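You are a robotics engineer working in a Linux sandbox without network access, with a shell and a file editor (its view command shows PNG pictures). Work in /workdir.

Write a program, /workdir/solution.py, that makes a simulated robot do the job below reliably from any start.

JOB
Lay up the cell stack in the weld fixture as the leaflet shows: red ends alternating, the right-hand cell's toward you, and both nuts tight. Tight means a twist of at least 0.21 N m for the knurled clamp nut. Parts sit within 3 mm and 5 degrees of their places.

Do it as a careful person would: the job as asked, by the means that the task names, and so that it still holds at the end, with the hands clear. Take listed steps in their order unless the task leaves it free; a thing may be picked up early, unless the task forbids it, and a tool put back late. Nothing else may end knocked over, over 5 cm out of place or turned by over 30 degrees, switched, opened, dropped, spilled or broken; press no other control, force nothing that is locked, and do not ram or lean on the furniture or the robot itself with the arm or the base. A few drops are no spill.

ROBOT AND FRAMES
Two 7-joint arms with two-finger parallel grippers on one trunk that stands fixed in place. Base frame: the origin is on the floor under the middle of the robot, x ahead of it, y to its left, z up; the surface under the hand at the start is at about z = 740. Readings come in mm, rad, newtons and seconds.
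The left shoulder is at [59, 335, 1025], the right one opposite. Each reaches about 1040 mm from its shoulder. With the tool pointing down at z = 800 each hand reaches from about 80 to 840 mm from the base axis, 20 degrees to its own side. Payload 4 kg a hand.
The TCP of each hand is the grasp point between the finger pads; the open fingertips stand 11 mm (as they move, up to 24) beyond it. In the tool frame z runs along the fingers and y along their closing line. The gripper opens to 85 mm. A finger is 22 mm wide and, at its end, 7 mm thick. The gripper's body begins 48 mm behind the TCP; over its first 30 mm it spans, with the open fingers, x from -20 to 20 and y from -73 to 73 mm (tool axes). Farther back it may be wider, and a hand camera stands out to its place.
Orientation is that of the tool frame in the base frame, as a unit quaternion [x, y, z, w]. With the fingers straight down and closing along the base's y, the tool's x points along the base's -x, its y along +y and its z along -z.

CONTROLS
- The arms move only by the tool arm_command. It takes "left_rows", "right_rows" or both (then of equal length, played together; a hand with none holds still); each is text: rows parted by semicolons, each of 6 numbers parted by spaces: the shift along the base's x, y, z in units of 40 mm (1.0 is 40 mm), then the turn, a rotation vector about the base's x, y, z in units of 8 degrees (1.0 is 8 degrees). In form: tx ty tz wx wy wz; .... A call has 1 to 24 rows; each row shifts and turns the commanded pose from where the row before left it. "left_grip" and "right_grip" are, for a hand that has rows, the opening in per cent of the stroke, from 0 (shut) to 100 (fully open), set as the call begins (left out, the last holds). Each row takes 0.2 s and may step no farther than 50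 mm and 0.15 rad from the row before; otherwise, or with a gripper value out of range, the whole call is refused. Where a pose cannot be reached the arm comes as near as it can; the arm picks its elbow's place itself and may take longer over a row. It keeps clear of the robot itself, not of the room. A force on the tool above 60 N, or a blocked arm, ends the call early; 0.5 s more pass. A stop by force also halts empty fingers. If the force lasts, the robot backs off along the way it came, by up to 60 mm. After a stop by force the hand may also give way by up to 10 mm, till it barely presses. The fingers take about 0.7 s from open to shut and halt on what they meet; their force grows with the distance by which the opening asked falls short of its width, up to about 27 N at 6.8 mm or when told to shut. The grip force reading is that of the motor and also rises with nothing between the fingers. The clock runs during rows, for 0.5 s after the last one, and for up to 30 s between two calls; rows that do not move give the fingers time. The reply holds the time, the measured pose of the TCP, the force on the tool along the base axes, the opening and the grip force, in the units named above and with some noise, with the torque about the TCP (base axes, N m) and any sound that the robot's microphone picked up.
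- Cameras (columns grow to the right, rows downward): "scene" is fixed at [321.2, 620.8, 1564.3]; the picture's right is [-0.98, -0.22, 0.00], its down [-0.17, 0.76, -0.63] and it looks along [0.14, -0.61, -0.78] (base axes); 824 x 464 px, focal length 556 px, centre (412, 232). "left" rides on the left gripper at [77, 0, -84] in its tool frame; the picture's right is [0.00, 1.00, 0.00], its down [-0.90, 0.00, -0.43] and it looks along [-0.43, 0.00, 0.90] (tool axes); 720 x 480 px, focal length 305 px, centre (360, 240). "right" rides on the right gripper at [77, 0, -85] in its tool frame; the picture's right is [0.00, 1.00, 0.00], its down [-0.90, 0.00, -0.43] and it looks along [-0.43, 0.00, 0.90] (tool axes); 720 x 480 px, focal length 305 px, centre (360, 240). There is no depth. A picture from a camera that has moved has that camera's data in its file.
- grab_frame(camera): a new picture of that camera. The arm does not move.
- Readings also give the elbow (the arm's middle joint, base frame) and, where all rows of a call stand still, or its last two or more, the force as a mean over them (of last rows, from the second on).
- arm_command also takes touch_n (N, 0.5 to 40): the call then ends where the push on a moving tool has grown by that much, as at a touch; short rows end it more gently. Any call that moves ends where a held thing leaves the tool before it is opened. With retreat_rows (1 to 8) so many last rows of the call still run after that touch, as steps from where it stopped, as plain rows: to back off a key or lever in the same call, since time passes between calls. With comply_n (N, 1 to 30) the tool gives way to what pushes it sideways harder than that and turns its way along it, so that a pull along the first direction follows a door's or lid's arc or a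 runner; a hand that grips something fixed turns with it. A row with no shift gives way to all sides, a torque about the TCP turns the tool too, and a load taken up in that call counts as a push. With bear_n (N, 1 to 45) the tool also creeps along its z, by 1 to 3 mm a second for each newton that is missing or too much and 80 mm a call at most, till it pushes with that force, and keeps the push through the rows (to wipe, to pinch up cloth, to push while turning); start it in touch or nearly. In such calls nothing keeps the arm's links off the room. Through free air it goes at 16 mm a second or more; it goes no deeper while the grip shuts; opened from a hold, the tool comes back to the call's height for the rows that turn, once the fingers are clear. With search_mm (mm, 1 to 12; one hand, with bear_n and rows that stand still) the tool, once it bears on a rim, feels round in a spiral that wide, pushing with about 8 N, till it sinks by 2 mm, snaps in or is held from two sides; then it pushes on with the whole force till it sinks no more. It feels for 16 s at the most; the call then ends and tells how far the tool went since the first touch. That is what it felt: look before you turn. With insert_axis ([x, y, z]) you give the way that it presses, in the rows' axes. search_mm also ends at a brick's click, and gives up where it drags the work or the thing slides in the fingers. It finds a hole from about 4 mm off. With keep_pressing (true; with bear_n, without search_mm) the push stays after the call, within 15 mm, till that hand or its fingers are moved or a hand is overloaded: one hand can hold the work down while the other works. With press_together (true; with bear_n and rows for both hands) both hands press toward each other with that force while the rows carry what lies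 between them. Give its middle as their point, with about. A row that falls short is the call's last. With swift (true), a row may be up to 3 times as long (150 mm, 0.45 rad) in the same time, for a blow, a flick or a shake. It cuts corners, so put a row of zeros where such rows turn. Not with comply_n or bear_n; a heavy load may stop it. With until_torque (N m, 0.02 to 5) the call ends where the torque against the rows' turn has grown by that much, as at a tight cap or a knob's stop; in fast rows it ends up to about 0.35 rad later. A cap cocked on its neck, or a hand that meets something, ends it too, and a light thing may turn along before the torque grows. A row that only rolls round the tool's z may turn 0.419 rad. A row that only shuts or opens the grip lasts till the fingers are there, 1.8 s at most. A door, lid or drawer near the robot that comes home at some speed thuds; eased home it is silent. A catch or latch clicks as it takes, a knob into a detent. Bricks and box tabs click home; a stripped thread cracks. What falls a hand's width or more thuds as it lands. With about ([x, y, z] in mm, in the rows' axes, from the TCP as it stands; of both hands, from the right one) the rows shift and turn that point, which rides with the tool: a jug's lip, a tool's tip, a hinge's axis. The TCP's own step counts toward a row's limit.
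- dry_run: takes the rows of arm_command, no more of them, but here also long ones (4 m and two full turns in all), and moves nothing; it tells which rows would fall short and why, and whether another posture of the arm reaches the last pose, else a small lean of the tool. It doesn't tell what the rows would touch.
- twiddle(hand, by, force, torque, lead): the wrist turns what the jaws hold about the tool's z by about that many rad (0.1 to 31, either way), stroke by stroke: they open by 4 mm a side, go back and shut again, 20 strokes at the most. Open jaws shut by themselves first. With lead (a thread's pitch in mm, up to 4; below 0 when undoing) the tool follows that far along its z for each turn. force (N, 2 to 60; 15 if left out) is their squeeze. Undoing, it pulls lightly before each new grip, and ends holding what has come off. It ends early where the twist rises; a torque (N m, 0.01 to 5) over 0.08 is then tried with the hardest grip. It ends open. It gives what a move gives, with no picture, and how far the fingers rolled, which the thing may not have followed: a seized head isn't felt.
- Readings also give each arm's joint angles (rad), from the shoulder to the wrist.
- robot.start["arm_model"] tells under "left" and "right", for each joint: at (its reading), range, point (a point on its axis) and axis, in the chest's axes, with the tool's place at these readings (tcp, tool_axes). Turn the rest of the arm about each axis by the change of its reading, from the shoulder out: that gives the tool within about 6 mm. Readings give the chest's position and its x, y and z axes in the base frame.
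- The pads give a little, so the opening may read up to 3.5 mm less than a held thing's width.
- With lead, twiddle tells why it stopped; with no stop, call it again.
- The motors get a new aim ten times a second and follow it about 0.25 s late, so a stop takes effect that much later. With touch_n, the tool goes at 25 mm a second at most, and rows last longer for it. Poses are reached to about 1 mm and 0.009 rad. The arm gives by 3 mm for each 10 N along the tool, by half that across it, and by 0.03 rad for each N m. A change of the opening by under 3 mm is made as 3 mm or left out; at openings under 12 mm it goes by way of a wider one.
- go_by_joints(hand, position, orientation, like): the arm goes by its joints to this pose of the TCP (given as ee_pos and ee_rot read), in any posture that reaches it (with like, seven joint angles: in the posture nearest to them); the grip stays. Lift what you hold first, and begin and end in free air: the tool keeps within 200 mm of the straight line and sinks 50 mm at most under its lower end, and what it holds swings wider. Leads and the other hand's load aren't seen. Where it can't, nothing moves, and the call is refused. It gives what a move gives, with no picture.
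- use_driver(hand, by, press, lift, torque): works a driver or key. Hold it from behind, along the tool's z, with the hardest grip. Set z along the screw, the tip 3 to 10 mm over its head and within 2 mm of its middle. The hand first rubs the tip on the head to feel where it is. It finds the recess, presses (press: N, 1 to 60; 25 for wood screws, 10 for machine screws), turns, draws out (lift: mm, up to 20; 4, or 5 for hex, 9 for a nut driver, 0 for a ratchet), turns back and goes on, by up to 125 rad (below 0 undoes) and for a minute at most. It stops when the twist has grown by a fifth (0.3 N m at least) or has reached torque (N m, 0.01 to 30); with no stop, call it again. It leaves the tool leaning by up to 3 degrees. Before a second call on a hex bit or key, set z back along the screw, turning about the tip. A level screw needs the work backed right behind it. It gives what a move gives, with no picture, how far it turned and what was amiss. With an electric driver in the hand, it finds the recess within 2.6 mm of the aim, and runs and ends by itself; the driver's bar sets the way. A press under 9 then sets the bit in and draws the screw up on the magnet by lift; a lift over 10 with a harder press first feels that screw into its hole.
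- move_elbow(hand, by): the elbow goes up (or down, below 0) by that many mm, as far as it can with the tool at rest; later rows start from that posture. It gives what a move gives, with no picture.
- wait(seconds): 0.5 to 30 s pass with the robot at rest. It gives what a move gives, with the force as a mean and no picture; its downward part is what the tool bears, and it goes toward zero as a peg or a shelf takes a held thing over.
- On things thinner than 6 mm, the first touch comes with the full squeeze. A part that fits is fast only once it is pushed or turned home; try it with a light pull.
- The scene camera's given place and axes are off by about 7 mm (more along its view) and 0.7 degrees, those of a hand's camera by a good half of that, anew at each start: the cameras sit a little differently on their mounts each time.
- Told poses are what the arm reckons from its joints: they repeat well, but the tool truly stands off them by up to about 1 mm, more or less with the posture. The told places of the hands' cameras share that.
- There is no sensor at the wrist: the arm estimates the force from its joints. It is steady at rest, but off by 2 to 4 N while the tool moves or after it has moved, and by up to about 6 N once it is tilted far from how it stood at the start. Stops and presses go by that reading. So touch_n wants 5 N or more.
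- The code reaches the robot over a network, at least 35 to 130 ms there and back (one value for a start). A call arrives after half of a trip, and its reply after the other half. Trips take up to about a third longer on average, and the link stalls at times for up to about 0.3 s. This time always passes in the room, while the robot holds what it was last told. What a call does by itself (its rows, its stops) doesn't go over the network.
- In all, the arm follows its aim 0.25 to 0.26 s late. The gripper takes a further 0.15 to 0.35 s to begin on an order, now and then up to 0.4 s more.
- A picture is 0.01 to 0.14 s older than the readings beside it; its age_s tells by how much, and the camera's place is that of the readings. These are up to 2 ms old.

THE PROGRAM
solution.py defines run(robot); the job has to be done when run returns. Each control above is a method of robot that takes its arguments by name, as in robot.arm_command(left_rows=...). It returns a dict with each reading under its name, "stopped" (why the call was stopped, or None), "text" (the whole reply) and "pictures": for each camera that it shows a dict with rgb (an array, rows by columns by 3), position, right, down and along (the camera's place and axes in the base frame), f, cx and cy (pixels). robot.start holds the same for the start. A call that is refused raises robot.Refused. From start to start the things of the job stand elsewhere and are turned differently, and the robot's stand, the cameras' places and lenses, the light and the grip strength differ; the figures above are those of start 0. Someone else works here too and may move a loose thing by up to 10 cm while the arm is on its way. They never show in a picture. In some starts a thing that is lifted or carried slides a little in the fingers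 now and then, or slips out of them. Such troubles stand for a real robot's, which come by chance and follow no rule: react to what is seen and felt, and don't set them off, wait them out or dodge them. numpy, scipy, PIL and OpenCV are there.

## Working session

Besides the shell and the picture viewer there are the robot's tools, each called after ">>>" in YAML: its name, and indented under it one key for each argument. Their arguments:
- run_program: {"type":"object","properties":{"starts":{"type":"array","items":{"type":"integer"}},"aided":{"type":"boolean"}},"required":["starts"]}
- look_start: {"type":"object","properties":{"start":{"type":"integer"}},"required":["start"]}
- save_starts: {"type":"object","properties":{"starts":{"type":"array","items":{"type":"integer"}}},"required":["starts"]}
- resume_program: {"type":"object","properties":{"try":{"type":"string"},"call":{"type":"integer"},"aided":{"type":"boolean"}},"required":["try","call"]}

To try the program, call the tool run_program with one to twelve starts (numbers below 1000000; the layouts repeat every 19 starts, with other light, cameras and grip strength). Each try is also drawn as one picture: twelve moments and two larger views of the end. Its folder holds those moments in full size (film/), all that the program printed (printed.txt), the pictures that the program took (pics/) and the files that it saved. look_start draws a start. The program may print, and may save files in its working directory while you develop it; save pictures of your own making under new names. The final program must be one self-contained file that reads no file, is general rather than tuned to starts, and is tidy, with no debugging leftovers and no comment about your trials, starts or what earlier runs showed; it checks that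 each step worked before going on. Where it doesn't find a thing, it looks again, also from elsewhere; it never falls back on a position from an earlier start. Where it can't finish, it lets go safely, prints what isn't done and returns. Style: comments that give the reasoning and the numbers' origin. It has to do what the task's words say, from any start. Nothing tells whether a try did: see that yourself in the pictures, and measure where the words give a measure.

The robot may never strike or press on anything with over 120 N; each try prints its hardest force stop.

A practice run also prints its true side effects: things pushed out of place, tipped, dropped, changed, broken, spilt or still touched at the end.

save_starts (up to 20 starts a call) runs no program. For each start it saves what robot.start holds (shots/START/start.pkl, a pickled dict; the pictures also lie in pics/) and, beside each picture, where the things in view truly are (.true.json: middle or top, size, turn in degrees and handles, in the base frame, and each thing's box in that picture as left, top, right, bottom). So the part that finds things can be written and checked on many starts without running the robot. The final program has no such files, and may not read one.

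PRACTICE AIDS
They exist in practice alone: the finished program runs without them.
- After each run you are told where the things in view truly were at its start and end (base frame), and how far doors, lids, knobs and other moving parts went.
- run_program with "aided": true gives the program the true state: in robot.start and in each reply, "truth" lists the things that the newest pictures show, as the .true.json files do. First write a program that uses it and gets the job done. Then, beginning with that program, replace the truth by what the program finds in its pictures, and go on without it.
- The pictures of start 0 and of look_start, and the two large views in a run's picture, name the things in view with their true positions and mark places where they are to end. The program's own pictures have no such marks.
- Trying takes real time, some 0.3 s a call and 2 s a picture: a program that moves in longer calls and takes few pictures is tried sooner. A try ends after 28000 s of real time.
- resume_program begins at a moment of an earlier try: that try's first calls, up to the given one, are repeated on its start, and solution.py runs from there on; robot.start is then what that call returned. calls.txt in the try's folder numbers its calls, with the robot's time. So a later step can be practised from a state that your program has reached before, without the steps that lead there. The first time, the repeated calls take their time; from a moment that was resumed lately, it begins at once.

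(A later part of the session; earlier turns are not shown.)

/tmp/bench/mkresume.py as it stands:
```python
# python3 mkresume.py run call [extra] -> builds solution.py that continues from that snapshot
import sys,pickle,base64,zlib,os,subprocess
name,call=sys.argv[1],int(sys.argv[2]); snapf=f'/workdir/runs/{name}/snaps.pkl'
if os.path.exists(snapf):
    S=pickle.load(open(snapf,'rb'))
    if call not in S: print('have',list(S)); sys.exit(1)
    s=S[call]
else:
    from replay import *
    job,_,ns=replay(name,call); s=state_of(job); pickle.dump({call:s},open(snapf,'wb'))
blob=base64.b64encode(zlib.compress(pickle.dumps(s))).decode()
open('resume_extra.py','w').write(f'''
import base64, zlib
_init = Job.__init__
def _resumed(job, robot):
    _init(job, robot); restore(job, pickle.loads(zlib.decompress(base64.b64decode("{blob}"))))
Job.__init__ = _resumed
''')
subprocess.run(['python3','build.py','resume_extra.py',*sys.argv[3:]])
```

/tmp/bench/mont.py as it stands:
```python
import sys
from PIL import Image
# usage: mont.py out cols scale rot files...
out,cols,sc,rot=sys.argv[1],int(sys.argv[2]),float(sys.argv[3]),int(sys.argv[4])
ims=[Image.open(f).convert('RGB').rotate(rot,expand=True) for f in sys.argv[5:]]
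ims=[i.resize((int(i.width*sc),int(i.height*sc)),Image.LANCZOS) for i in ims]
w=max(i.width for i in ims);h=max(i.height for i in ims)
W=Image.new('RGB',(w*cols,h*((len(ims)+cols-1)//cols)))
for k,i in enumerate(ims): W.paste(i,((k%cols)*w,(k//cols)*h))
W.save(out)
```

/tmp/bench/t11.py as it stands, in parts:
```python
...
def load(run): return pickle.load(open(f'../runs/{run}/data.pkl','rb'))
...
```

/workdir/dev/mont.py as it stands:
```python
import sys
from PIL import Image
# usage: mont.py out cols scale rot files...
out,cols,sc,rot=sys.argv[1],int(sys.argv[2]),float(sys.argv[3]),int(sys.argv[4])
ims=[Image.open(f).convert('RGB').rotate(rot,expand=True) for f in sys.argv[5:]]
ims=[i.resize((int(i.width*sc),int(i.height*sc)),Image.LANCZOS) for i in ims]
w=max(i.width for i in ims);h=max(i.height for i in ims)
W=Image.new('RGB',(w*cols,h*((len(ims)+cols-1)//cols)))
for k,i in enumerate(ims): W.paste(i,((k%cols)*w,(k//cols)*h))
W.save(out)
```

```bash
cd /workdir/runs/051_start312/pics; python3 /workdir/dev/mont.py /workdir/v/m.png 4 0.58 180 410_left.png 418_left.png 420_left.png 424_left.png 433_left.png 435_left.png 446_left.png 448_left.png 450_left.png 452_left.png 458_right.png 470_left.png 474_left.png 476_left.png 478_left.png 480_left.png; sed -n 217,246p /workdir/dev/p80_job.py; sed -n 421,500p /workdir/dev/p70_plan.py; sed -n 522,575p /workdir/dev/p80_job.py
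```

```text
    def stand_up(self, move):
        hand, arc = move.hand, rising(move.origin)
        hand.follow([hand.aim] + swung(arc, hand.hold, move.swing))
        self.let_go(move, arc[-1])

    def shove(self, thing):
        """Pushes a thing that the fingers can't get round, if there is a way to."""
        for cost, hand, width, first, last, press in Planner(self.hands, self.bench, thing).pushes()[:12]:
            self.use(hand)
            if hand.allows([hand.aloft(first), first, last, hand.aloft(last)]):
                log('SHOVE', thing.kind.name, hand.side, round(cost, 1), width, press, hand.numbers(first), hand.numbers(last))  # dbg
                self.bench.snags.append(first)
                self.bench.stir(thing)
                hand.travel(shifted(first, 30 * Z), width)
                if press:
                    hand.feel(shifted(first, -32 * Z))
                    hand.command(hand.line(shifted(hand.aim, (last - first)[:3, 3]), 3.0), bear_n=press)
                elif not hand.feel(first):
                    hand.feel(last, 14 + 10 * thing.kind.mass)
                log('  shoved', hand.reply['stopped'], hand.numbers(hand.aim), hand.force)  # dbg
                thing.pose = shifted(thing.pose, (hand.tool - first)[:3, 3] * (1, 1, 0))
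                self.bench.forget(thing)
                # Where the tool was aimed shows only once it is free again.
                hand.command(hand.line(shifted(hand.aim, 20 * Z if press else 6 * unit((first - last)[:3, 3])), 8.0))
                hand.aim = hand.tool
                hand.move(hand.aloft(hand.aim), 15.0)
                raise Trouble('the %s had to be pushed from where it lay' % thing.kind.name)

    # ------------------------------------------------------------ handing over

    def clearing(self):
        """Out of a tight spot in which it can't be held as it should be, to be taken anew."""
        holds = sorted(self.lifts, key=self.lifts.get)[:6 * self.thing.fallen]
        return [Move(self.lifts[hold], *hold, self.thing, T) for hold in holds for T in [self.refuge(*hold, None)] if T is not None]

    def pushers(self, frame, far):
        """(cost, hand, opening, first and last tool pose, downward force) for pushing it so far along
        a frame's x. The fingers' narrow sides push, as low as they can; for a wide thing they are apart."""
        bulk = solids([(self.kind, self.thing.pose)])
        low, high = bounds(moved(bulk, inv(frame)))
        width, behind = 45 * (high[:, 1].max() - low[:, 1].min() > 70), low[:, 0].min() - 18
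        for hand, turn, lean in itertools.product(self.hands, (0, 180), (0, 20, -20)):
            for z, back in itertools.product(np.arange(max(BENCH_Z + 2 + abs(lean) / 5 - frame[2, 3], -26), 1, 6), (0, 20)):
                tools = [poking(hand, frame @ pose((x, 0, z), turn, lean), width)
                         for x in np.linspace(behind - back, behind + far + 7, 3 + far // 20)]
                above = [shifted(tools[0], up * Z) for up in range(0, 140, 20)]
                cost = abs(lean) / 20 + 3 * self.bench.snags_at(tools[0]) + max(strain(hand, tools[n], NUT) for n in (0, -1))
                if cost < math.inf and min(clearance(above, (width,), bulk), clearance(tools + above, (width,), self.obstacles)) > 2:
                    yield cost, hand, width, tools[0], tools[-1], 0
                    break

    def draggers(self, frame, far):
        """The same for sliding a thing along under the shut fingertips. It has to lie face up, and
        not slope down that way, or they would slide off. If it sinks on the way, they follow."""
        bulk, face = solids([(self.kind, self.thing.pose)]), self.thing.pose[:3, 1] * np.sign(self.thing.pose[2, 1])
        if self.kind not in (*SHEETS, CELL) or face[2] < 0.65 or face @ frame[:3, 0] > 0.15:
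            return
        flat = bounds(bulk)[0][:, 2].min() + 2 * self.kind.boxes[0][1][1] + 2 - frame[2, 3]
        for hand, turn, lean in itertools.product(self.hands, range(0, 360, 90), (0, 20, -20)):
            tools = [poking(hand, frame @ pose((x, 0, z), turn, lean), 0)
                     for x, z in ((0, 30), (0, 90), (0, 15), (far / 2, flat + 15), (far, flat + 4), (far, 30))]
            cost = 3 + abs(lean) / 10 + 3 * self.bench.snags_at(tools[0]) + max(strain(hand, tools[n], NUT) for n in (0, -1))
            if cost < math.inf and min(clearance(tools[:1], (0,), bulk), clearance(tools, (0,), self.obstacles)) > 2:
                yield cost, hand, 0, tools[0], tools[-1], 12 + 10 * self.kind.mass

    def pushed(self, shift):
        """How it would lie after a push: a large thing drops flat once it is off what it leant on."""
        T = shifted(self.thing.pose, shift)
        flat = laid_flat(self.kind, T)
        return flat if self.kind not in SMALL and gap(solids([(self.kind, flat)]), self.obstacles) > 0 else T

    def pushes(self):
        """Pushes toward the open mat and to where the fingers have room, best first. What lies
        high up is pushed only till it juts out."""
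        middle, bulk = self.thing.middle, solids([(self.kind, self.thing.pose)])
        foot = bounds(bulk)[0][:, 2].min()
        rest = shifted(self.thing.pose, -np.r_[middle[:2], foot])
        spots = np.array([carry(T, (0, 0, self.kind.height / 2)) for T in self.free_spots(rest)]).reshape(-1, 3)
        found = []
        for yaw in [*range(0, 360, 15 if self.kind in SMALL else 45), *yaw_of(self.thing.pose) + np.arange(0, 360, 90)]:
            frame, blocked = pose(middle, yaw), False
            for far in range(40, 41 if foot > BENCH_Z + 30 else 201, 40):
                blocked = min(gap(moved(bulk, pose(frame[:3, 0] * (far - n) + 1.5 * Z)), self.obstacles) for n in (0, 25)) < self.touch
                if blocked and far > 40:
                    break
                left = np.linalg.norm((spots - carry(frame, (far, 0, 0)))[:, :2], axis=1).min(initial=400)
                ways, after = [*self.pushers(frame, far), *self.draggers(frame, far)], 20
                if ways and not blocked:
                    there = Planner(self.hands, self.bench, self.thing, self.pushed(frame[:3, 0] * far))
                    after = min([after, *there.lifts.values(), *(move.cost for move in there.raising())])
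                found += [(cost + left / 30 + after / 3 + far * (1 + 3 * max(frame[0, 0], 0)) / 200 + 3 * blocked, *push)
                          for cost, *push in ways]
                if blocked:
                    break
        return sorted(found, key=lambda one: one[0])

    def way_out(self, grasp):
        """A first step, straight up or toward the hand, after which the thing can rise freely."""
        T = self.thing.pose
        steps = [50 * unit(Z + share * (T @ grasp.side)[:3, 2]) for share in (0, 0.5, 2)]
        return max(steps, key=lambda step: min(-1, gap(solids([(self.kind, shifted(T, by)) for by in (
            step / 4, step / 2, step, step + 30 * Z, step + 60 * Z)]), self.obstacles)))


def poking(hand, T, width):
    """The tool's pose with its fingertips at T, leaning as far as the arm's length needs."""
    return hand.in_reach(T @ DOWN @ pose(-fingertip(width) * Z), T[:3, 3], most=40)


def rising(T):
    def plan(self, places):
        """The next move toward filling one of these places. What has fallen may be in the way of
        the rest, so it goes first if it can."""
        bench = self.bench
        planners = functools.lru_cache(None)(lambda thing: Planner(self.hands, bench, thing))
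        for thing in hemmed_in(self.hands, bench, self.fixture.pose, self.places) if places[0].kind not in SMALL else ():
            place = next(place for place in self.places if place.kind is thing.kind)
            move = self.choose(planners(thing).staging(place)) or self.choose(planners(thing).clearing())
            if move:
                return move
            if thing.fallen:
                self.shove(thing)
        for fallen, place in itertools.product((True, False), places):
            move = self.best_move([planners(thing) for thing in bench.loose(place.kind) if thing.fallen == fallen], place)
            if move:
                return move
        thing = max((thing for place in places for thing in bench.loose(place.kind)), key=lambda thing: thing.fallen * thing.middle[2])
        move = self.choose(planners(thing).clearing())
        if move:
            return move
        if thing.fallen or thing.kind not in SHEETS:
            self.shove(thing)
        bench.forget(thing)
        raise Trouble('the %s could not be taken as it lay' % thing.kind.name)

    def advance(self, places):
        """Makes one move toward filling one of these places."""
        self.find(places)
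        if self.adopt(places):
            return
        move = self.move = self.plan(places)
        log(move.place.name if move.place else 'STAGE ' + move.thing.kind.name, 'RESCUE' * move.rescue, 'RELAY' * move.relay, move.hand.side, 'cost %.1f' % move.cost, gshow(move.grasp), show(move.thing.pose), '->', show(move.goal))  # dbg
        if not move.rescue and not self.inspect(move):
            return
        # The try is held against this grasp till it has succeeded, so that another is chosen next.
        self.bench.snags.append(pick_pose(move.hand, move.grasp, move.thing.pose))
        self.approach(move)
        self.grab(move)
        if move.grasp.use == 'raise':
            self.stand_up(move)
            return
        self.lift(move)
        if move.relay:
            move = self.hand_over(move)
        if move.place:
            # If another of its kind is missing, that may be what is in the way; so it is looked for there next.
            if move.thing.kind in self.bench.missing():
                self.bench.lost[move.thing.kind].append(np.r_[move.goal[:2, 3], BENCH_Z])
            self.insert(move)
            self.confirm(move)
        else:
            self.set_down(move, move.goal)
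        self.bench.snags.pop()
```

View /workdir/v/m.png

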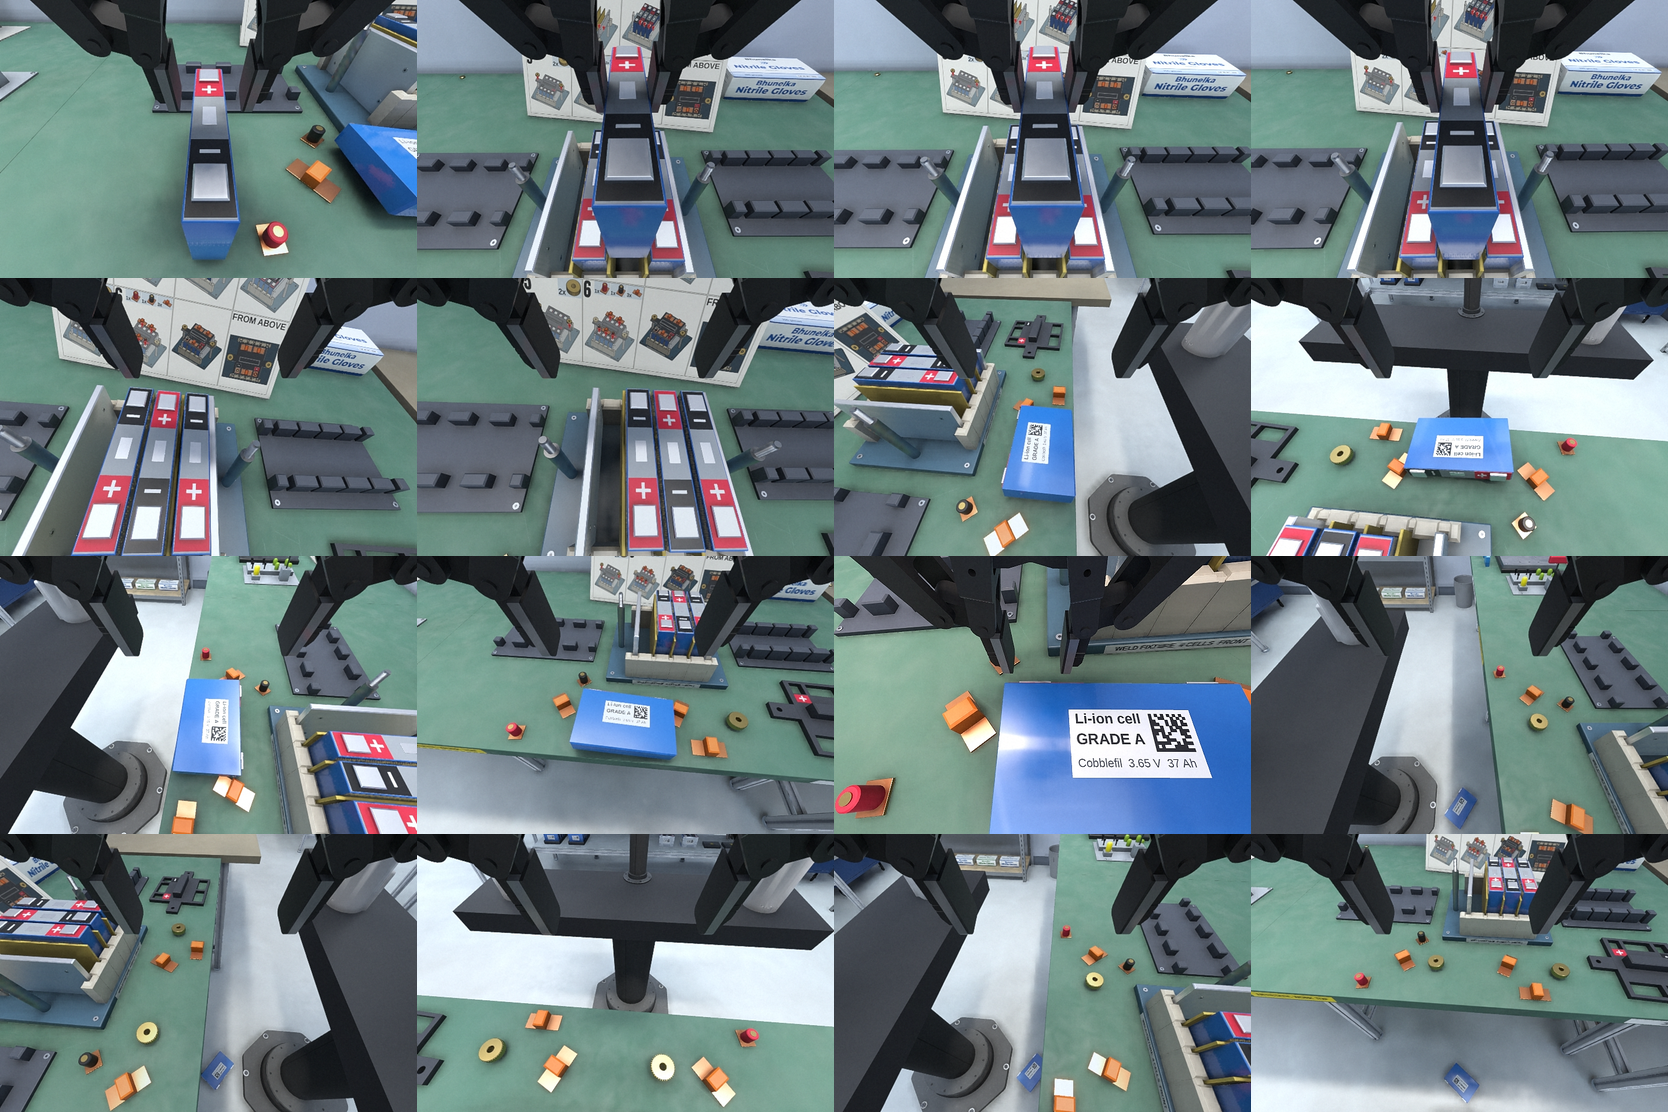

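```bash
cd /workdir/dev; sed -n 276,368p p70_plan.py; grep -n -i "mat\b\|on_mat\|edge of" p40*.py p60*.py p65*.py p30*.py p50*.py | head -30; cat mkresume.py; cat replay.py | head -50
```

```text
    def __init__(self, hands, bench, thing, after=None):
        self.hands, self.bench, self.kind = hands, bench, thing.kind
        self.thing = thing if after is None else Thing(thing.kind, after)       # as it would lie after a push
        self.fixture = bench.of(FIXTURE)[0].pose
        self.obstacles = solids(bench.others(thing))
        # A gap under this is a collision, and not just the error with which it is seen to lie on something.
        self.touch = min(gap(solids([(self.kind, self.thing.pose)]), self.obstacles), 0) - 2.5
        self.picks = pick_costs(hands, bench, self.thing, self.obstacles) if thing.loose else {}
        self.lifts = {hold: cost for hold, cost in self.picks.items() if hold[1].use != 'raise'}

    def is_free(self, place):
        """Whether no other thing has fallen into a place or across the way to it."""
        way = solids([(self.kind, shifted(place.seats(self.fixture)[0], z * Z)) for z in (0, place.entry)])
        return all(gap(way, solids([(thing.kind, thing.pose)])) > 0
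                   for thing in self.bench.things if thing.fallen and thing is not self.thing)

    def direct(self, place):
        """To its place in one go, with no more turning on the way than is needed. The nearest
        things go first, so that none is carried over the others."""
        far = norm(self.thing.pose[:2, 3] - carry(self.fixture, place.pose[:3, 3])[:2]) / 200
        return [Move(self.picks[hand, grasp] + cost + far + abs(turn) / 150, hand, grasp, self.thing, T, place)
                for (hand, grasp), ways in place_costs(self.picks, place, self.fixture, self.obstacles).items() if self.is_free(place)
                for cost, T in ways for turn in [hand.numbers(T @ grasp.pose)[5] - hand.numbers(self.thing.pose @ grasp.pick)[5]]]

    def arrivals(self, place):
        """The moves that would have brought it to a place in whose guides it is already."""
        holds = list(itertools.product(self.hands, GRASPS[self.kind]))
        return [Move(grasp.cost + cost, hand, grasp, self.thing, T, place)
                for (hand, grasp), ways in place_costs(holds, place, self.fixture, self.obstacles).items() for cost, T in ways]

    def indirect(self, place):
        return self.staging(place) + (self.rolling() + self.raising() + self.relays(place) if self.thing.fallen else [])

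    def free_spots(self, rest):
        """Poses on bare mat with room round them, those nearest to the fixture's front first."""
        low, high = bounds(solids([(self.kind, rest)]))
        low, high = low.min(0) - 12, high.max(0) + 12
        foot = np.array(list(itertools.product(np.arange(low[0], high[0] + 4, 5), np.arange(low[1], high[1] + 4, 5), [0])))
        places = carry(self.fixture, list(itertools.product(range(-300, 61, 20), range(-400, 501, 20), [0])))
        places = places[np.argsort(np.linalg.norm(places - carry(self.fixture, (-190, 0, 0)), axis=1))]
        yaws = range(0, 360 if tilt_of(self.thing.pose) > 8 else self.kind.period or 90, 90)
        bare = np.array([self.bench.is_bare(places[:, None] + carry(pose(yaw=yaw), foot)).all(1) for yaw in yaws])
        for i, j in zip(*np.nonzero(bare.T)):
            T = pose(places[i], yaws[j]) @ rest
            if gap(solids([(self.kind, T)]), self.obstacles) > 20:
                yield T

    def staging(self, place):
        """Upright onto a free spot, from which it can go to its place. Sheets don't stand by themselves."""
        finals = place_costs(list(itertools.product(self.hands, GRASPS[self.kind])), place, self.fixture, self.obstacles)
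        moves, spots = [], 0
        for T in itertools.islice(self.free_spots(np.eye(4)), 200 * bool(self.lifts and finals and self.kind not in SHEETS)):
            puts = put_costs(self.lifts, T, 0, self.obstacles)
            again = pick_costs(self.hands, self.bench, Thing(self.kind, T), self.obstacles) if puts else {}
            rest = min((again[hold] + cost for hold in again for cost, _ in finals.get(hold, ())), default=None)
            if rest is not None:
                moves += [Move(self.picks[hold] + cost + rest, *hold, self.thing, T) for hold, cost in puts.items()]
                spots += 1
                if spots == 12:
                    break
        return moves

    def rolling(self):
        """A small part that lies on its back is first set on its side, with its top toward a hand."""
        moves, half = [], 14.65 if self.kind is NUT else 12
        if self.kind not in SMALL or tilt_of(self.thing.pose) < 115:
            return moves
        for side in (pose(half * Z, pitch=90), pose(half * Z, pitch=-90)):
            for T in itertools.islice(self.free_spots(side), 8):
                again = pick_costs(self.hands, self.bench, Thing(self.kind, T), self.obstacles)
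                rest = min((cost for (_, grasp), cost in again.items() if grasp.use == 'place'), default=math.inf)
                for hand, grasp in self.lifts if rest < math.inf else ():
                    # A nut can be set down at any turn: that at which the fingers are level.
                    goal = T @ pose(yaw=-yaw_of(grasp.side) * (self.kind is NUT))
                    moves += [Move(self.lifts[hand, grasp] + cost + rest + abs(abs(grasp.lean) - 45) / 10, hand, grasp, self.thing, goal)
                              for cost in put_costs([(hand, grasp)], goal, 0, self.obstacles).values()]
        return moves

    def raising(self):
        """A lying cell is tipped up about the lower edge of its foot."""
        moves = []
        for (hand, grasp), cost in self.picks.items():
            arc = rising(self.thing.pose) if grasp.use == 'raise' else ()
            if not arc or gap(solids([(CELL, T) for T in arc[3:]]), self.obstacles) < self.touch:
                continue
            for swing in np.linspace(0, grasp.lean, 4):
                tools = swung(arc, grasp.pose, swing)
                tools.append(shifted(tools[-1], 30 * Z))
                more = max(strain(hand, T, CELL) for T in tools) + crowding(clearance(tools, (34,), self.obstacles))
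                if more < math.inf:
                    moves.append(Move(cost + more + 3 + abs(swing) / 30, hand, grasp, self.thing, arc[-1], swing=swing))
        return moves

p40_view.py:11:# of each material in pictures whose light is evened out on the green bench mat.
p40_view.py:41:        # The mat is the only green thing; scaling it to one value takes out exposure and cast. A cast
p40_view.py:45:        mat = some[(np.abs(2 * green - red - blue - 0.41) < 0.17) & (np.abs(green - blue - 0.11) < 0.22) & (some[:, 1] > 40)]
p40_view.py:46:        if len(mat) > 200:
p40_view.py:47:            self.image *= np.float32((100, 128, 108) / np.median(mat, 0))
p60_bench.py:140:        """Whether it is loose, and neither stands on the mat nor in or on the edge of a rack."""
p60_bench.py:158:    """All that is known to stand on the bench, and where its mat has been seen bare."""
p60_bench.py:202:        """Which of these points lie over mat that has been seen."""
p60_bench.py:220:        """The leaflet stands where its foot best fills the gap in the mat behind the fixture."""
p60_bench.py:246:        """A tall thing's foot is easily taken for an edge of its rack, so upright is tried too."""
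p65_fallen.py:5:MAT = Shape()
p65_fallen.py:6:MAT.solid((-2000, -2000, 0), (2000, 2000, BENCH_Z))
p65_fallen.py:12:    those of another missing thing. Copper that mirrors the mat is a dark yellow; a steel plate
p65_fallen.py:23:        # Where the mat has not been seen, there may be any dull thing.
p65_fallen.py:43:        self.obstacles = solids([(MAT, np.eye(4))] + bench.firm(kind))
p65_fallen.py:117:def on_mat(kind, T):
p65_fallen.py:122:    """The nearest pose in which a thing lies still on the mat."""
p65_fallen.py:125:    return on_mat(kind, nudge([*middle, *Rotation.align_vectors([Z], [up])[0].as_rotvec(degrees=True)]) @ shifted(T, -middle))
p65_fallen.py:155:        rate(on_mat(kind, pose(spot, yaw, pitch, roll) @ inv(middle)), 4)
p65_fallen.py:167:    # A lug's few edges leave its tilt open by some degrees; the mat doesn't.
p30_kinds.py:19:        self.rests = [(0, 0)]       # the pitches and rolls, either way, at which it lies still on the mat
p30_kinds.py:138:    kind.skin = [point for point in kind.skin if point[0] != 'pale']        # on its side, the lid mirrors the mat
# python3 mkresume.py RUN:CALL ... [extra.py] -> builds solution.py that continues from these snapshots (chosen by the clock)
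import sys,pickle,base64,zlib,os,subprocess
out={}
for a in [a for a in sys.argv[1:] if ':' in a]:
    name,call=a.split(':'); call=int(call); S=pickle.load(open(f'/workdir/runs/{name}/snaps.pkl','rb'))
    if call not in S: print(name,'have',list(S)); sys.exit(1)
    tape=[r for n,k,r in pickle.load(open(f'/workdir/runs/{name}/tape.pkl','rb')) if isinstance(r,dict)]
    t=next(r['t'] for r in tape[call::-1] if 't' in r); out[t]=S[call]; print(a,t)
blob=base64.b64encode(zlib.compress(pickle.dumps(out))).decode()
open('resume_extra.py','w').write(f'''
import base64, zlib
_init = Job.__init__
def _resumed(job, robot):
    S = pickle.loads(zlib.decompress(base64.b64decode("{blob}")))
    _init(job, robot); restore(job, S[min(S, key=lambda t: abs(t - robot.start['t']))])
Job.__init__ = _resumed
''')
subprocess.run(['python3','build.py','resume_extra.py',*[a for a in sys.argv[1:] if ':' not in a]])
# replays a recorded try offline with the program that ran it, and keeps the inputs of every fit
from lib import *
import lib,sys,io,contextlib
from PIL import Image
class End(BaseException): pass
class Replay:
    class Refused(Exception): pass
    def __init__(s,run,stop=None):
        s.dir=f'{HERE}/../runs/{run}'; s.tape=pickle.load(open(s.dir+'/tape.pkl','rb')); s.i=0; s.stop=stop
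        s.files=sorted((f for f in glob.glob(s.dir+'/pics/*.png') if not os.path.basename(f).startswith('000')),key=lambda f:int(os.path.basename(f).split('_')[0])); s.k=0
        s.start=s.tape[0][2]
        for c,p in s.start['pictures'].items(): p['file']=f'{s.dir}/pics/000_{c}.png'; p['rgb']=rgb(p['file'])
    def __getattr__(s,name):
        def call(**kw):
            s.i+=1
            if s.i>=len(s.tape) or (s.stop and s.i>s.stop): raise End()
            n,k,r=s.tape[s.i]
            if n!=name: print('DIVERGED at',s.i,n,name,file=sys.stderr); raise End()
            if isinstance(r,str): raise s.Refused(r)
            r=dict(r)
            if r.get('pictures'):
                r['pictures']={c:dict(p,rgb=rgb(s.files[s.k]),file=s.files[s.k]) for c,p in r['pictures'].items()}; s.k+=1
            return r
        return call
def rgb(f): return np.array(Image.open(f).convert('RGB'))
KINDS={k.name:k for k in (*PARTS,*RACKS,FIXTURE,LEAFLET)}
def replay(run,stop=None,current=False,quiet=True):
    ns={}; exec(compile(open(f'{HERE}/../solution.py' if current else f'{HERE}/../runs/{run}/solution.py').read(),'sol','exec'),ns); fits=[]
    V=ns['View']; i0,c0,s0=V.__init__,V.correct,ns['settle']
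    def init(s,p,w,e): s.raw=({k:v for k,v in p.items() if k!='rgb'},w); i0(s,p,w,e)
    def corr(s,e): s.err=np.array(e); c0(s,e)
    def settle(views,kind,T,spread,reach,others=(),about=None,**kw):
        out=s0(views,kind,T,spread,reach,others,about,**kw); by=sys._getframe(1).f_code.co_name
        if by=='best_fit': by=sys._getframe(2).f_code.co_name; by=sys._getframe(3).f_code.co_name if by=='refit' else by
        if by not in('<genexpr>','sightings'): fits.append(dict(call=ns['CALLS'][0],by=by,views=[(*v.raw,v.err) for v in views],kind=kind.name,T=T,out=out[0],score=out[1],others=[(k.name,P) for k,P in others],about=about,spread=spread,reach=reach))
        return out
    V.__init__,V.correct,ns['settle']=init,corr,settle
    job=ns['Job'](ns['Recorder'](Replay(run,stop)))
    with contextlib.redirect_stdout(io.StringIO() if quiet else sys.stdout):
        try: job.do()
        except End: pass
        except ns['Trouble'] as t: print('Trouble',t)
    return job,fits,ns
def fits(run):
    f=f'{HERE}/../runs/{run}/fits.pkl'
    if not os.path.exists(f): pickle.dump(replay(run)[1],open(f,'wb'))
    F=pickle.load(open(f,'rb'))
    for f in F: f['run']=run; f['kind']=KINDS.get(f['kind']); f['others']=[(KINDS[k],P) for k,P in f['others'] if k in KINDS]
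    return F
def files(run): return sorted((f for f in glob.glob(f'{HERE}/../runs/{run}/pics/*.png') if not os.path.basename(f).startswith('000')),key=lambda f:int(os.path.basename(f).split('_')[0]))
```

```bash
cd /workdir/dev; sed -n 155,245p p60_bench.py; sed -n 208,229p p70_plan.py; sed -n 81,103p p80_job.py; sed -n 50,80p replay.py; ls ../runs | tail -40 | tr '\n' ' '; ls ../runs/049_start247
```

```text
class Bench:
    """All that is known to stand on the bench, and where its mat has been seen bare."""

    GRID = np.stack(np.meshgrid(np.arange(150, 1050, 4.0), np.arange(-700, 700, 4.0), [BENCH_Z], indexing='ij'), -1)

    def __init__(self):
        self.things = []
        self.lost = collections.defaultdict(list)       # for each kind, where some were missed
        self.snags = []         # tool poses at which moves began that failed
        self.bare = np.zeros(self.GRID.shape[:2], bool)

    def of(self, kind):
        return [thing for thing in self.things if thing.kind is kind]

    def loose(self, kind):
        return [thing for thing in self.of(kind) if thing.loose]

    def forget(self, thing):
        self.things.remove(thing)
        self.lost[thing.kind].append(np.r_[thing.middle[:2], BENCH_Z])

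    def stir(self, thing):
        """When a thing is moved, the pictures of it and of what has fallen against it are out of date."""
        for other in self.things:
            if other is thing or other.fallen and gap(solids([(thing.kind, thing.pose)]), solids([(other.kind, other.pose)])) < 4:
                other.views = []

    def others(self, but=None):
        return [(thing.kind, thing.pose) for thing in self.things if thing is not but]

    def firm(self, kind):
        """The things that will not have given way when one of this kind fell on them."""
        return [(thing.kind, thing.pose) for thing in self.things
                if thing.kind is not LEAFLET and not (thing.loose and thing.kind in SMALL and kind not in SMALL)]

    def snags_at(self, tool):
        """How often the fingers failed there along the same line; with the same turn and lean it counts double."""
        return sum(1 + (norm(turn_of(inv(snag) @ tool)) < 15) for snag in self.snags
                   if norm(snag[:3, 3] - tool[:3, 3]) < 15 and abs(snag[:3, 1] @ tool[:3, 1]) > 0.8)

    def is_ours(self, points):
        """Which points are on this station's part of the bench; the next one's things are left alone."""
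        return (np.abs(carry(inv(self.of(FIXTURE)[0].pose), points)[..., :2] - (25, 30)) < (300, 580)).all(-1)

    def is_bare(self, points):
        """Which of these points lie over mat that has been seen."""
        index = np.round((points[..., :2] - self.GRID[0, 0, 0, :2]) / 4).astype(int)
        index = np.clip(index, 0, np.array(self.bare.shape) - 1)
        return self.bare[index[..., 0], index[..., 1]]

    def add_rack(self, rack, views):
        """Tries a rack wherever two or more things would stand in its slots."""
        starts = [pose((*thing.pose[:2, 3], BENCH_Z), yaw_of(thing.pose)) @ pose((0, -y, 0))
                  for y, _, kind in rack.slots for thing in self.of(kind)]
        fits = []
        for n, T in enumerate(starts):
            if sum(norm(other[:3, 3] - T[:3, 3]) < 8 for other in starts[n:]) == 2:
                fits.append(settle(views, rack, T, (3, 2, 1e-3, 1e-3, 1e-3, 1), 4, self.others()))
        log('  rack', [(round(e.sum(), 1), show(inv(self.things[0].pose) @ T)) for T, e in fits])  # dbg
        if fits:
            self.things.append(Thing(rack, max(fits, key=lambda one: one[1].sum())[0], loose=False))

    def find_leaflet(self):
        """The leaflet stands where its foot best fills the gap in the mat behind the fixture."""
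        def points(xs, ys):
            return np.array(list(itertools.product(xs, ys, [0])), float)

        places = carry(self.of(FIXTURE)[0].pose, points(range(120, 340, 4), range(-150, 150, 8)))
        inside = points((6, 40), range(-205, 206, 10))
        outside = np.r_[points([-4], range(-205, 206, 10)), points(range(5, 60, 5), (-222, 222))]
        fits = []
        for yaw in np.arange(-20, 20.1, 1.5):
            shares = [self.is_bare(places[:, None] + carry(pose(yaw=yaw), some)).mean(1) for some in (outside, inside)]
            score = shares[0] - shares[1]
            fits.append((score.max(), yaw, score.argmax()))
        _, yaw, best = max(fits)
        self.things = [thing for thing in self.things if thing.kind is not LEAFLET]
        self.things.append(Thing(LEAFLET, pose(places[best], yaw), loose=False))

    def uncovered(self, view, thing):
        """Which of a thing's marks are not behind other things."""
        return ~np.any([shape.hides(carry(inv(T), view.camera[:3, 3]), carry(inv(T), thing.marks), 1.0)
                        for shape, T in self.others(thing)], 0)

    def judges(self, view, thing):
        """Whether a picture would have to show a thing well, if it is still there."""
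        return view.looks_down_on(thing.top, 40) and (view.shows(thing.marks, 5) & self.uncovered(view, thing)).mean() > 0.9

    def refit(self, views, thing, spread=loose_spread):
def pick_costs(hands, bench, thing, obstacles):
    """What it costs to take up a thing, for each hand and grasp that can."""
    kind, T, costs = thing.kind, thing.pose, {}
    for hand, grasp in itertools.product(hands, GRASPS[kind] + RESCUES.get(kind, []) * thing.fallen):
        tool = T @ grasp.pick
        if tool[2, 2] > (0.1 if grasp.pick is grasp.pose else -0.7) or hand.slack(tool, kind.mass) < -45:
            continue
        tool = pick_pose(hand, grasp, T)
        cost = grasp.cost + strain(hand, tool, kind) + norm(turn_of(inv(tool) @ T @ grasp.pick))
        cost += 3 * bench.snags_at(tool)
        widths = grasp.width, opening(grasp.span, PICK_PLAY)
        room = clearance([tool], widths, obstacles) if cost < math.inf else 0
        if thing.fallen and room >= 1:
            way = [tool @ step for step in grasp.way]
            above = [shifted(way[0], z * Z) for z in range(0, 140, 20)]
            room = min(room, clearance(way + above, widths[1:], obstacles), 4 * clearance(above, widths[1:], solids([(kind, T)])))
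            cost += 4 * (1 + tool[2, 2]) ** 2
        if room >= 1:
            costs[hand, grasp] = cost + crowding(room)
    return costs


    def sweep(self, hand, turn=0):
        """Pictures of a hand's half of the bench: behind the fixture, the rack, and the front."""
        s, middle = hand.sign, self.fixture.pose[:3, 3]
        back, front = ((200, 420), (420, 170)) if s > 0 else ((0, -260), (-290, -60))
        stations = [((120, y, 0), 320, 180 - turn, -22) for y in back] + [((40, 270 * s, 50), 290, 5 + turn, 0)]
        stations += [((-150, y, 0), 320, 5 + turn, -8) for y in front]
        return [self.look(hand, middle + at, height, s * yaw, lean) for at, height, yaw, lean in stations]

    def survey(self):
        T = self.spot_fixture([View(self.robot.start['pictures'][hand.side], OPEN, hand.errors) for hand in self.hands])
        views = []
        for hand in self.hands:
            views += self.calibrate(hand, T) + self.sweep(hand)
            T = self.fixture.pose
        self.bench.take_in(views)
        for rack in RACKS:
            self.bench.add_rack(rack, views)
        self.bench.find_leaflet()
        for hand in self.hands:
            hand.far_x = T[0, 3] + 120
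        for kind in self.bench.missing():
            self.search(kind)

def files(run): return sorted((f for f in glob.glob(f'{HERE}/../runs/{run}/pics/*.png') if not os.path.basename(f).startswith('000')),key=lambda f:int(os.path.basename(f).split('_')[0]))
def view_of(run,p,w,e): return View(dict(p,rgb=rgb(p['file'] if 'n' not in p else files(run)[p['n']-1])),w,e)
def views(f): return [view_of(f['run'],*v) for v in f['views']]
def notes(run):
    N=pickle.load(open(f'{HERE}/../runs/{run}/notes.pkl','rb'))
    for n in N: n['run']=run; n['kind']=KINDS[n['kind']]
    return N
def grid(ims,cols,scale=1):
    im=vs(*[hs(*ims[i:i+cols]) for i in range(0,len(ims),cols)])
    return cv2.resize(im,None,fx=scale,fy=scale,interpolation=cv2.INTER_AREA) if scale!=1 else im
def all_views(run):
    """lazy: {file number: (side, meta, width, errors, my call number)}"""
    tape=pickle.load(open(f'{HERE}/../runs/{run}/tape.pkl','rb')); S=pickle.load(open(f'{HERE}/../runs/{run}/snaps.pkl','rb'))
    s=S[max(S)]; err=dict(zip(('right','left'),[h[0] for h in s['hands']])); fs=files(run); out={}; k=0; w={'left':85,'right':85}
    n=sum(1 for t in tape[1:] if isinstance(t[2],dict) and t[2].get('pictures')); k=len(fs)-n
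    for i,(name,kw,r) in enumerate(tape):
        if not isinstance(r,dict): continue
        for c in w: w[c]=r.get(c+'_width',w[c])
        if i and r.get('pictures'):
            for c,p in r['pictures'].items():
                if c!='scene': out[int(os.path.basename(fs[k]).split('_')[0])]=(c,dict(p,file=fs[k]),w[c],err[c],i,r.get('truth'))
                k+=1
    return out,S
def get_view(A,n): c,p,w,e,i,t=A[n]; v=View(dict(p,rgb=rgb(p['file'])),w,e); v.truth=t; return v
def things_of(s): return [(KINDS[n],T) for n,T,*_ in s['things']]
def triangulate(views,pixels):
    M=np.zeros((3,3)); b=np.zeros(3)
    for v,p in zip(views,pixels):
        d=unit(v.camera[:3,:3]@np.r_[(np.array(p)-v.centre)/v.f,1]); P=np.eye(3)-np.outer(d,d); M+=P; b+=P@v.camera[:3,3]
    return np.linalg.solve(M,b)
def ortho(v,T,z,xr,yr,s=4):
042_start103 042_start111 042_start128 042_start130 042_start131 042_start139 043_start139 044_start139 045_start139 046_start200 046_start203 046_start206 046_start210 046_start213 046_start218 047_start230 047_start233 047_start235 047_start239 047_start240 047_start243 048_start230 049_start247 049_start250 049_start255 049_start261 049_start264 049_start268 050_start300 050_start301 050_start302 050_start303 050_start304 050_start305 051_start306 051_start307 051_start309 051_start312 051_start313 051_start314 calls.txt
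film
film.png
fits.pkl
log.txt
notes.pkl
pics
printed.txt
snaps.pkl
solution.py
tape.pkl
```

```bash
cd /workdir/dev; grep -n "bare" p60_bench.py p90_dbg.py; sed -n '/def take_in/,/^    def [a-z_]*(self.*/p' p60_bench.py | head -40; grep -n "def bounds" -A8 p*.py; sed -n '/^def rising/,/^def swung/p' p70_plan.py; sed -n '/^def restore/,$p' p90_dbg.py | head -40; cat > /tmp/t.py <<'EOF'
import pickle,glob,numpy as np
for f in sorted(glob.glob('/workdir/runs/04[679]*/snaps.pkl')):
    S=pickle.load(open(f,'rb')); out=[]
    for s in (S[min(S)],S[max(S)]):
        b=s['bare']
        if b.dtype==np.uint8: b=np.unpackbits(b)[:225*350].reshape(225,350).astype(bool)
        fx=next(T for n,T,*_ in s['things'] if 'fixture' in n)
        x=150+4*np.nonzero(b)[0]-fx[0,3]
        out+=[np.round(np.quantile(x,[0,.001,.003,.01,.02])),]
    print(f.split('/')[3],int(f.split('start')[1].split('/')[0])%19,round(fx[0,3]),*out)
EOF
python3 /tmp/t.py
```

```text
p60_bench.py:158:    """All that is known to stand on the bench, and where its mat has been seen bare."""
p60_bench.py:166:        self.bare = np.zeros(self.GRID.shape[:2], bool)
p60_bench.py:201:    def is_bare(self, points):
p60_bench.py:204:        index = np.clip(index, 0, np.array(self.bare.shape) - 1)
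p60_bench.py:205:        return self.bare[index[..., 0], index[..., 1]]
p60_bench.py:229:            shares = [self.is_bare(places[:, None] + carry(pose(yaw=yaw), some)).mean(1) for some in (outside, inside)]
p60_bench.py:293:            self.bare |= ((view.read(view.colour('bench'), view.project(points)) > 127)
p90_dbg.py:60:    return dict(things=[(t.kind.name, t.pose, t.loose) for t in things], bare=np.packbits(job.bench.bare),
p90_dbg.py:71:    job.bench.bare = np.unpackbits(s['bare'])[:job.bench.bare.size].reshape(job.bench.bare.shape).astype(bool)
    def take_in(self, views):
        """Brings the record of the standing things up to date from new pictures."""
        for view in views:
            points = self.GRID[:, :, 0]
            self.bare |= ((view.read(view.colour('bench'), view.project(points)) > 127)
                          & view.looks_down_on(points, 55))
        for thing in [thing for thing in self.things if thing.loose and not thing.fallen]:
            self.check([view for view in views if self.judges(view, thing)], thing)
        known = len(self.things)
        for kind in self.missing():
            found = [one for view in views for one in sightings(view, kind, self.others())]
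            for score, T in sorted(found, key=lambda one: -one[0]):
                if score > 0.48 and len(self.of(kind)) < kind.count and self.has_room(kind, T, self.others()):
                    self.things.append(Thing(kind, T))
        # One picture leaves depth and lean rather open; several from different sides don't.
        for thing in self.things[known:]:
            some = [view for view in views if view.shows(thing.top) and view.looks_down_on(thing.top, 55)] or views
            thing.pose = self.refit(some, thing)[0]
            edges = edges_met(some, thing.kind, thing.pose, self.others(thing))
            log('  new', thing.kind.name, show(thing.pose), round(edges, 2))  # dbg
            # A nut on its head passes for an upright one, but one that is upright fits a quarter worse turned over.
            over = best_fit(some, NUT, [turned_over(NUT, thing.pose, X)], self.others(thing))[0] if thing.kind is NUT else None
            if edges < 0.35 or thing.fallen or over is not None and edges_met(some, NUT, over, self.others(thing)) > 0.92 * edges:
                self.forget(thing)

    def has_room(self, kind, T, others):
p20_shape.py:108:def bounds(boxes):
p20_shape.py-109-    """The low and high corners of the upright box round each of the boxes."""
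p20_shape.py-110-    half = (np.abs(boxes[1]) * boxes[2][..., None]).sum(1)
p20_shape.py-111-    return boxes[0] - half, boxes[0] + half
p20_shape.py-112-
p20_shape.py-113-
p20_shape.py-114-def gaps(a, b, enough):
p20_shape.py-115-    """The least distance from each of some boxes to some others (below 0: they overlap), by the
p20_shape.py-116-    15 axes along which a pair of boxes can be apart. It may come out short, never long."""
def rising(T):
    """The poses of a lying cell as it is tipped upright, or none if it would then stand steeper
    than it does with one end on a rack's teeth."""
    edge = min(carry(T, [(0, y, 0) for y in (-13, 13)]), key=lambda point: point[2])
    roll = math.degrees(math.atan2(T[2, 1], T[2, 2]))
    if abs(T[2, 0]) > 0.25 or not 30 < abs(roll) < 100:
        return []
    return [nudge([*edge, *T[:3, 0] * -roll * share]) @ shifted(T, -edge) for share in np.linspace(0, 1, 16)]


def swung(arc, hold, swing):
def restore(job, s):
    kinds = {k.name: k for k in (*PARTS, *RACKS, FIXTURE, LEAFLET)}
    for name, T, loose, *_ in s['things']:
        job.bench.things.append(Thing(kinds[name], T, loose))
    job.bench.bare = np.unpackbits(s['bare'])[:job.bench.bare.size].reshape(job.bench.bare.shape).astype(bool)
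    for h, v in zip(job.hands, s['hands']): h.errors, h.told_error, h.far_x, h.aim = v
    job.busy, job.fixture = job.hands[s['busy']], job.bench.of(FIXTURE)[0]
    for p, i in zip(job.places, s['places']):
        if i is not None:
            t = job.bench.things[i]; h = job.hands[0]; g = min(GRASPS[p.kind], key=lambda g: g.cost + strain(h, t.pose @ g.pose, p.kind))
            p.move = Move(0, h, g, t, shifted(min(p.seats(job.fixture.pose), key=lambda T: norm(turn_of(inv(T) @ t.pose))), p.thread * Z), p)
    for t in [t for t in job.bench.things if t.fallen]: job.bench.forget(t)
    for r, at in zip(RACKS, ((45.6, -260.2, 0), (35.4, 270, 0))):
        if not job.bench.of(r): job.bench.things.append(Thing(r, job.fixture.pose @ pose(at), False))
    job.bench.lost.update({kinds[k]: v if isinstance(v, list) else [v] for k, v in s.get('lost', {}).items() if len(v)})
    job.survey = lambda: None
VERBOSE = False
046_start200 10 546 [-248. -248. -248. -244. -240.] [-248. -248. -248. -244. -240.]
046_start203 13 595 [-249. -249. -249. -245. -241.] [-249. -249. -249. -245. -241.]
046_start206 16 548 [-250. -250. -246. -246. -238.] [-250. -250. -246. -246. -238.]
046_start210 1 497 [-251. -247. -247. -243. -239.] [-251. -251. -247. -247. -239.]
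046_start213 4 648 [-250. -250. -250. -246. -242.] [-250. -250. -250. -246. -242.]
046_start218 9 598 [-248. -248. -248. -244. -240.] [-248. -248. -248. -244. -240.]
047_start230 2 646 [-248. -248. -248. -244. -240.] [-248. -248. -248. -244. -240.]
047_start233 5 547 [-249. -249. -249. -245. -241.] [-249. -249. -249. -245. -241.]
047_start235 7 647 [-249. -249. -249. -245. -241.] [-257. -257. -253. -249. -245.]
047_start239 11 647 [-249. -249. -249. -245. -241.] [-249. -249. -249. -245. -241.]
047_start240 12 548 [-250. -250. -250. -246. -242.] [-250. -250. -250. -246. -242.]
047_start243 15 447 [-249. -249. -249. -245. -241.] [-249. -249. -249. -245. -241.]
049_start247 0 595 [-249. -249. -249. -245. -241.] [-249. -249. -249. -245. -241.]
049_start250 3 594 [-248. -248. -248. -244. -240.] [-256. -252. -252. -248. -244.]
049_start255 8 648 [-250. -246. -246. -246. -238.] [-258. -254. -250. -246. -242.]
049_start261 14 548 [-250. -250. -250. -246. -242.] [-250. -250. -250. -246. -242.]
049_start264 17 446 [-248. -248. -248. -244. -240.] [-248. -248. -248. -244. -240.]
049_start268 2 646 [-248. -248. -248. -244. -240.] [-252. -252. -248. -248. -244.]
```

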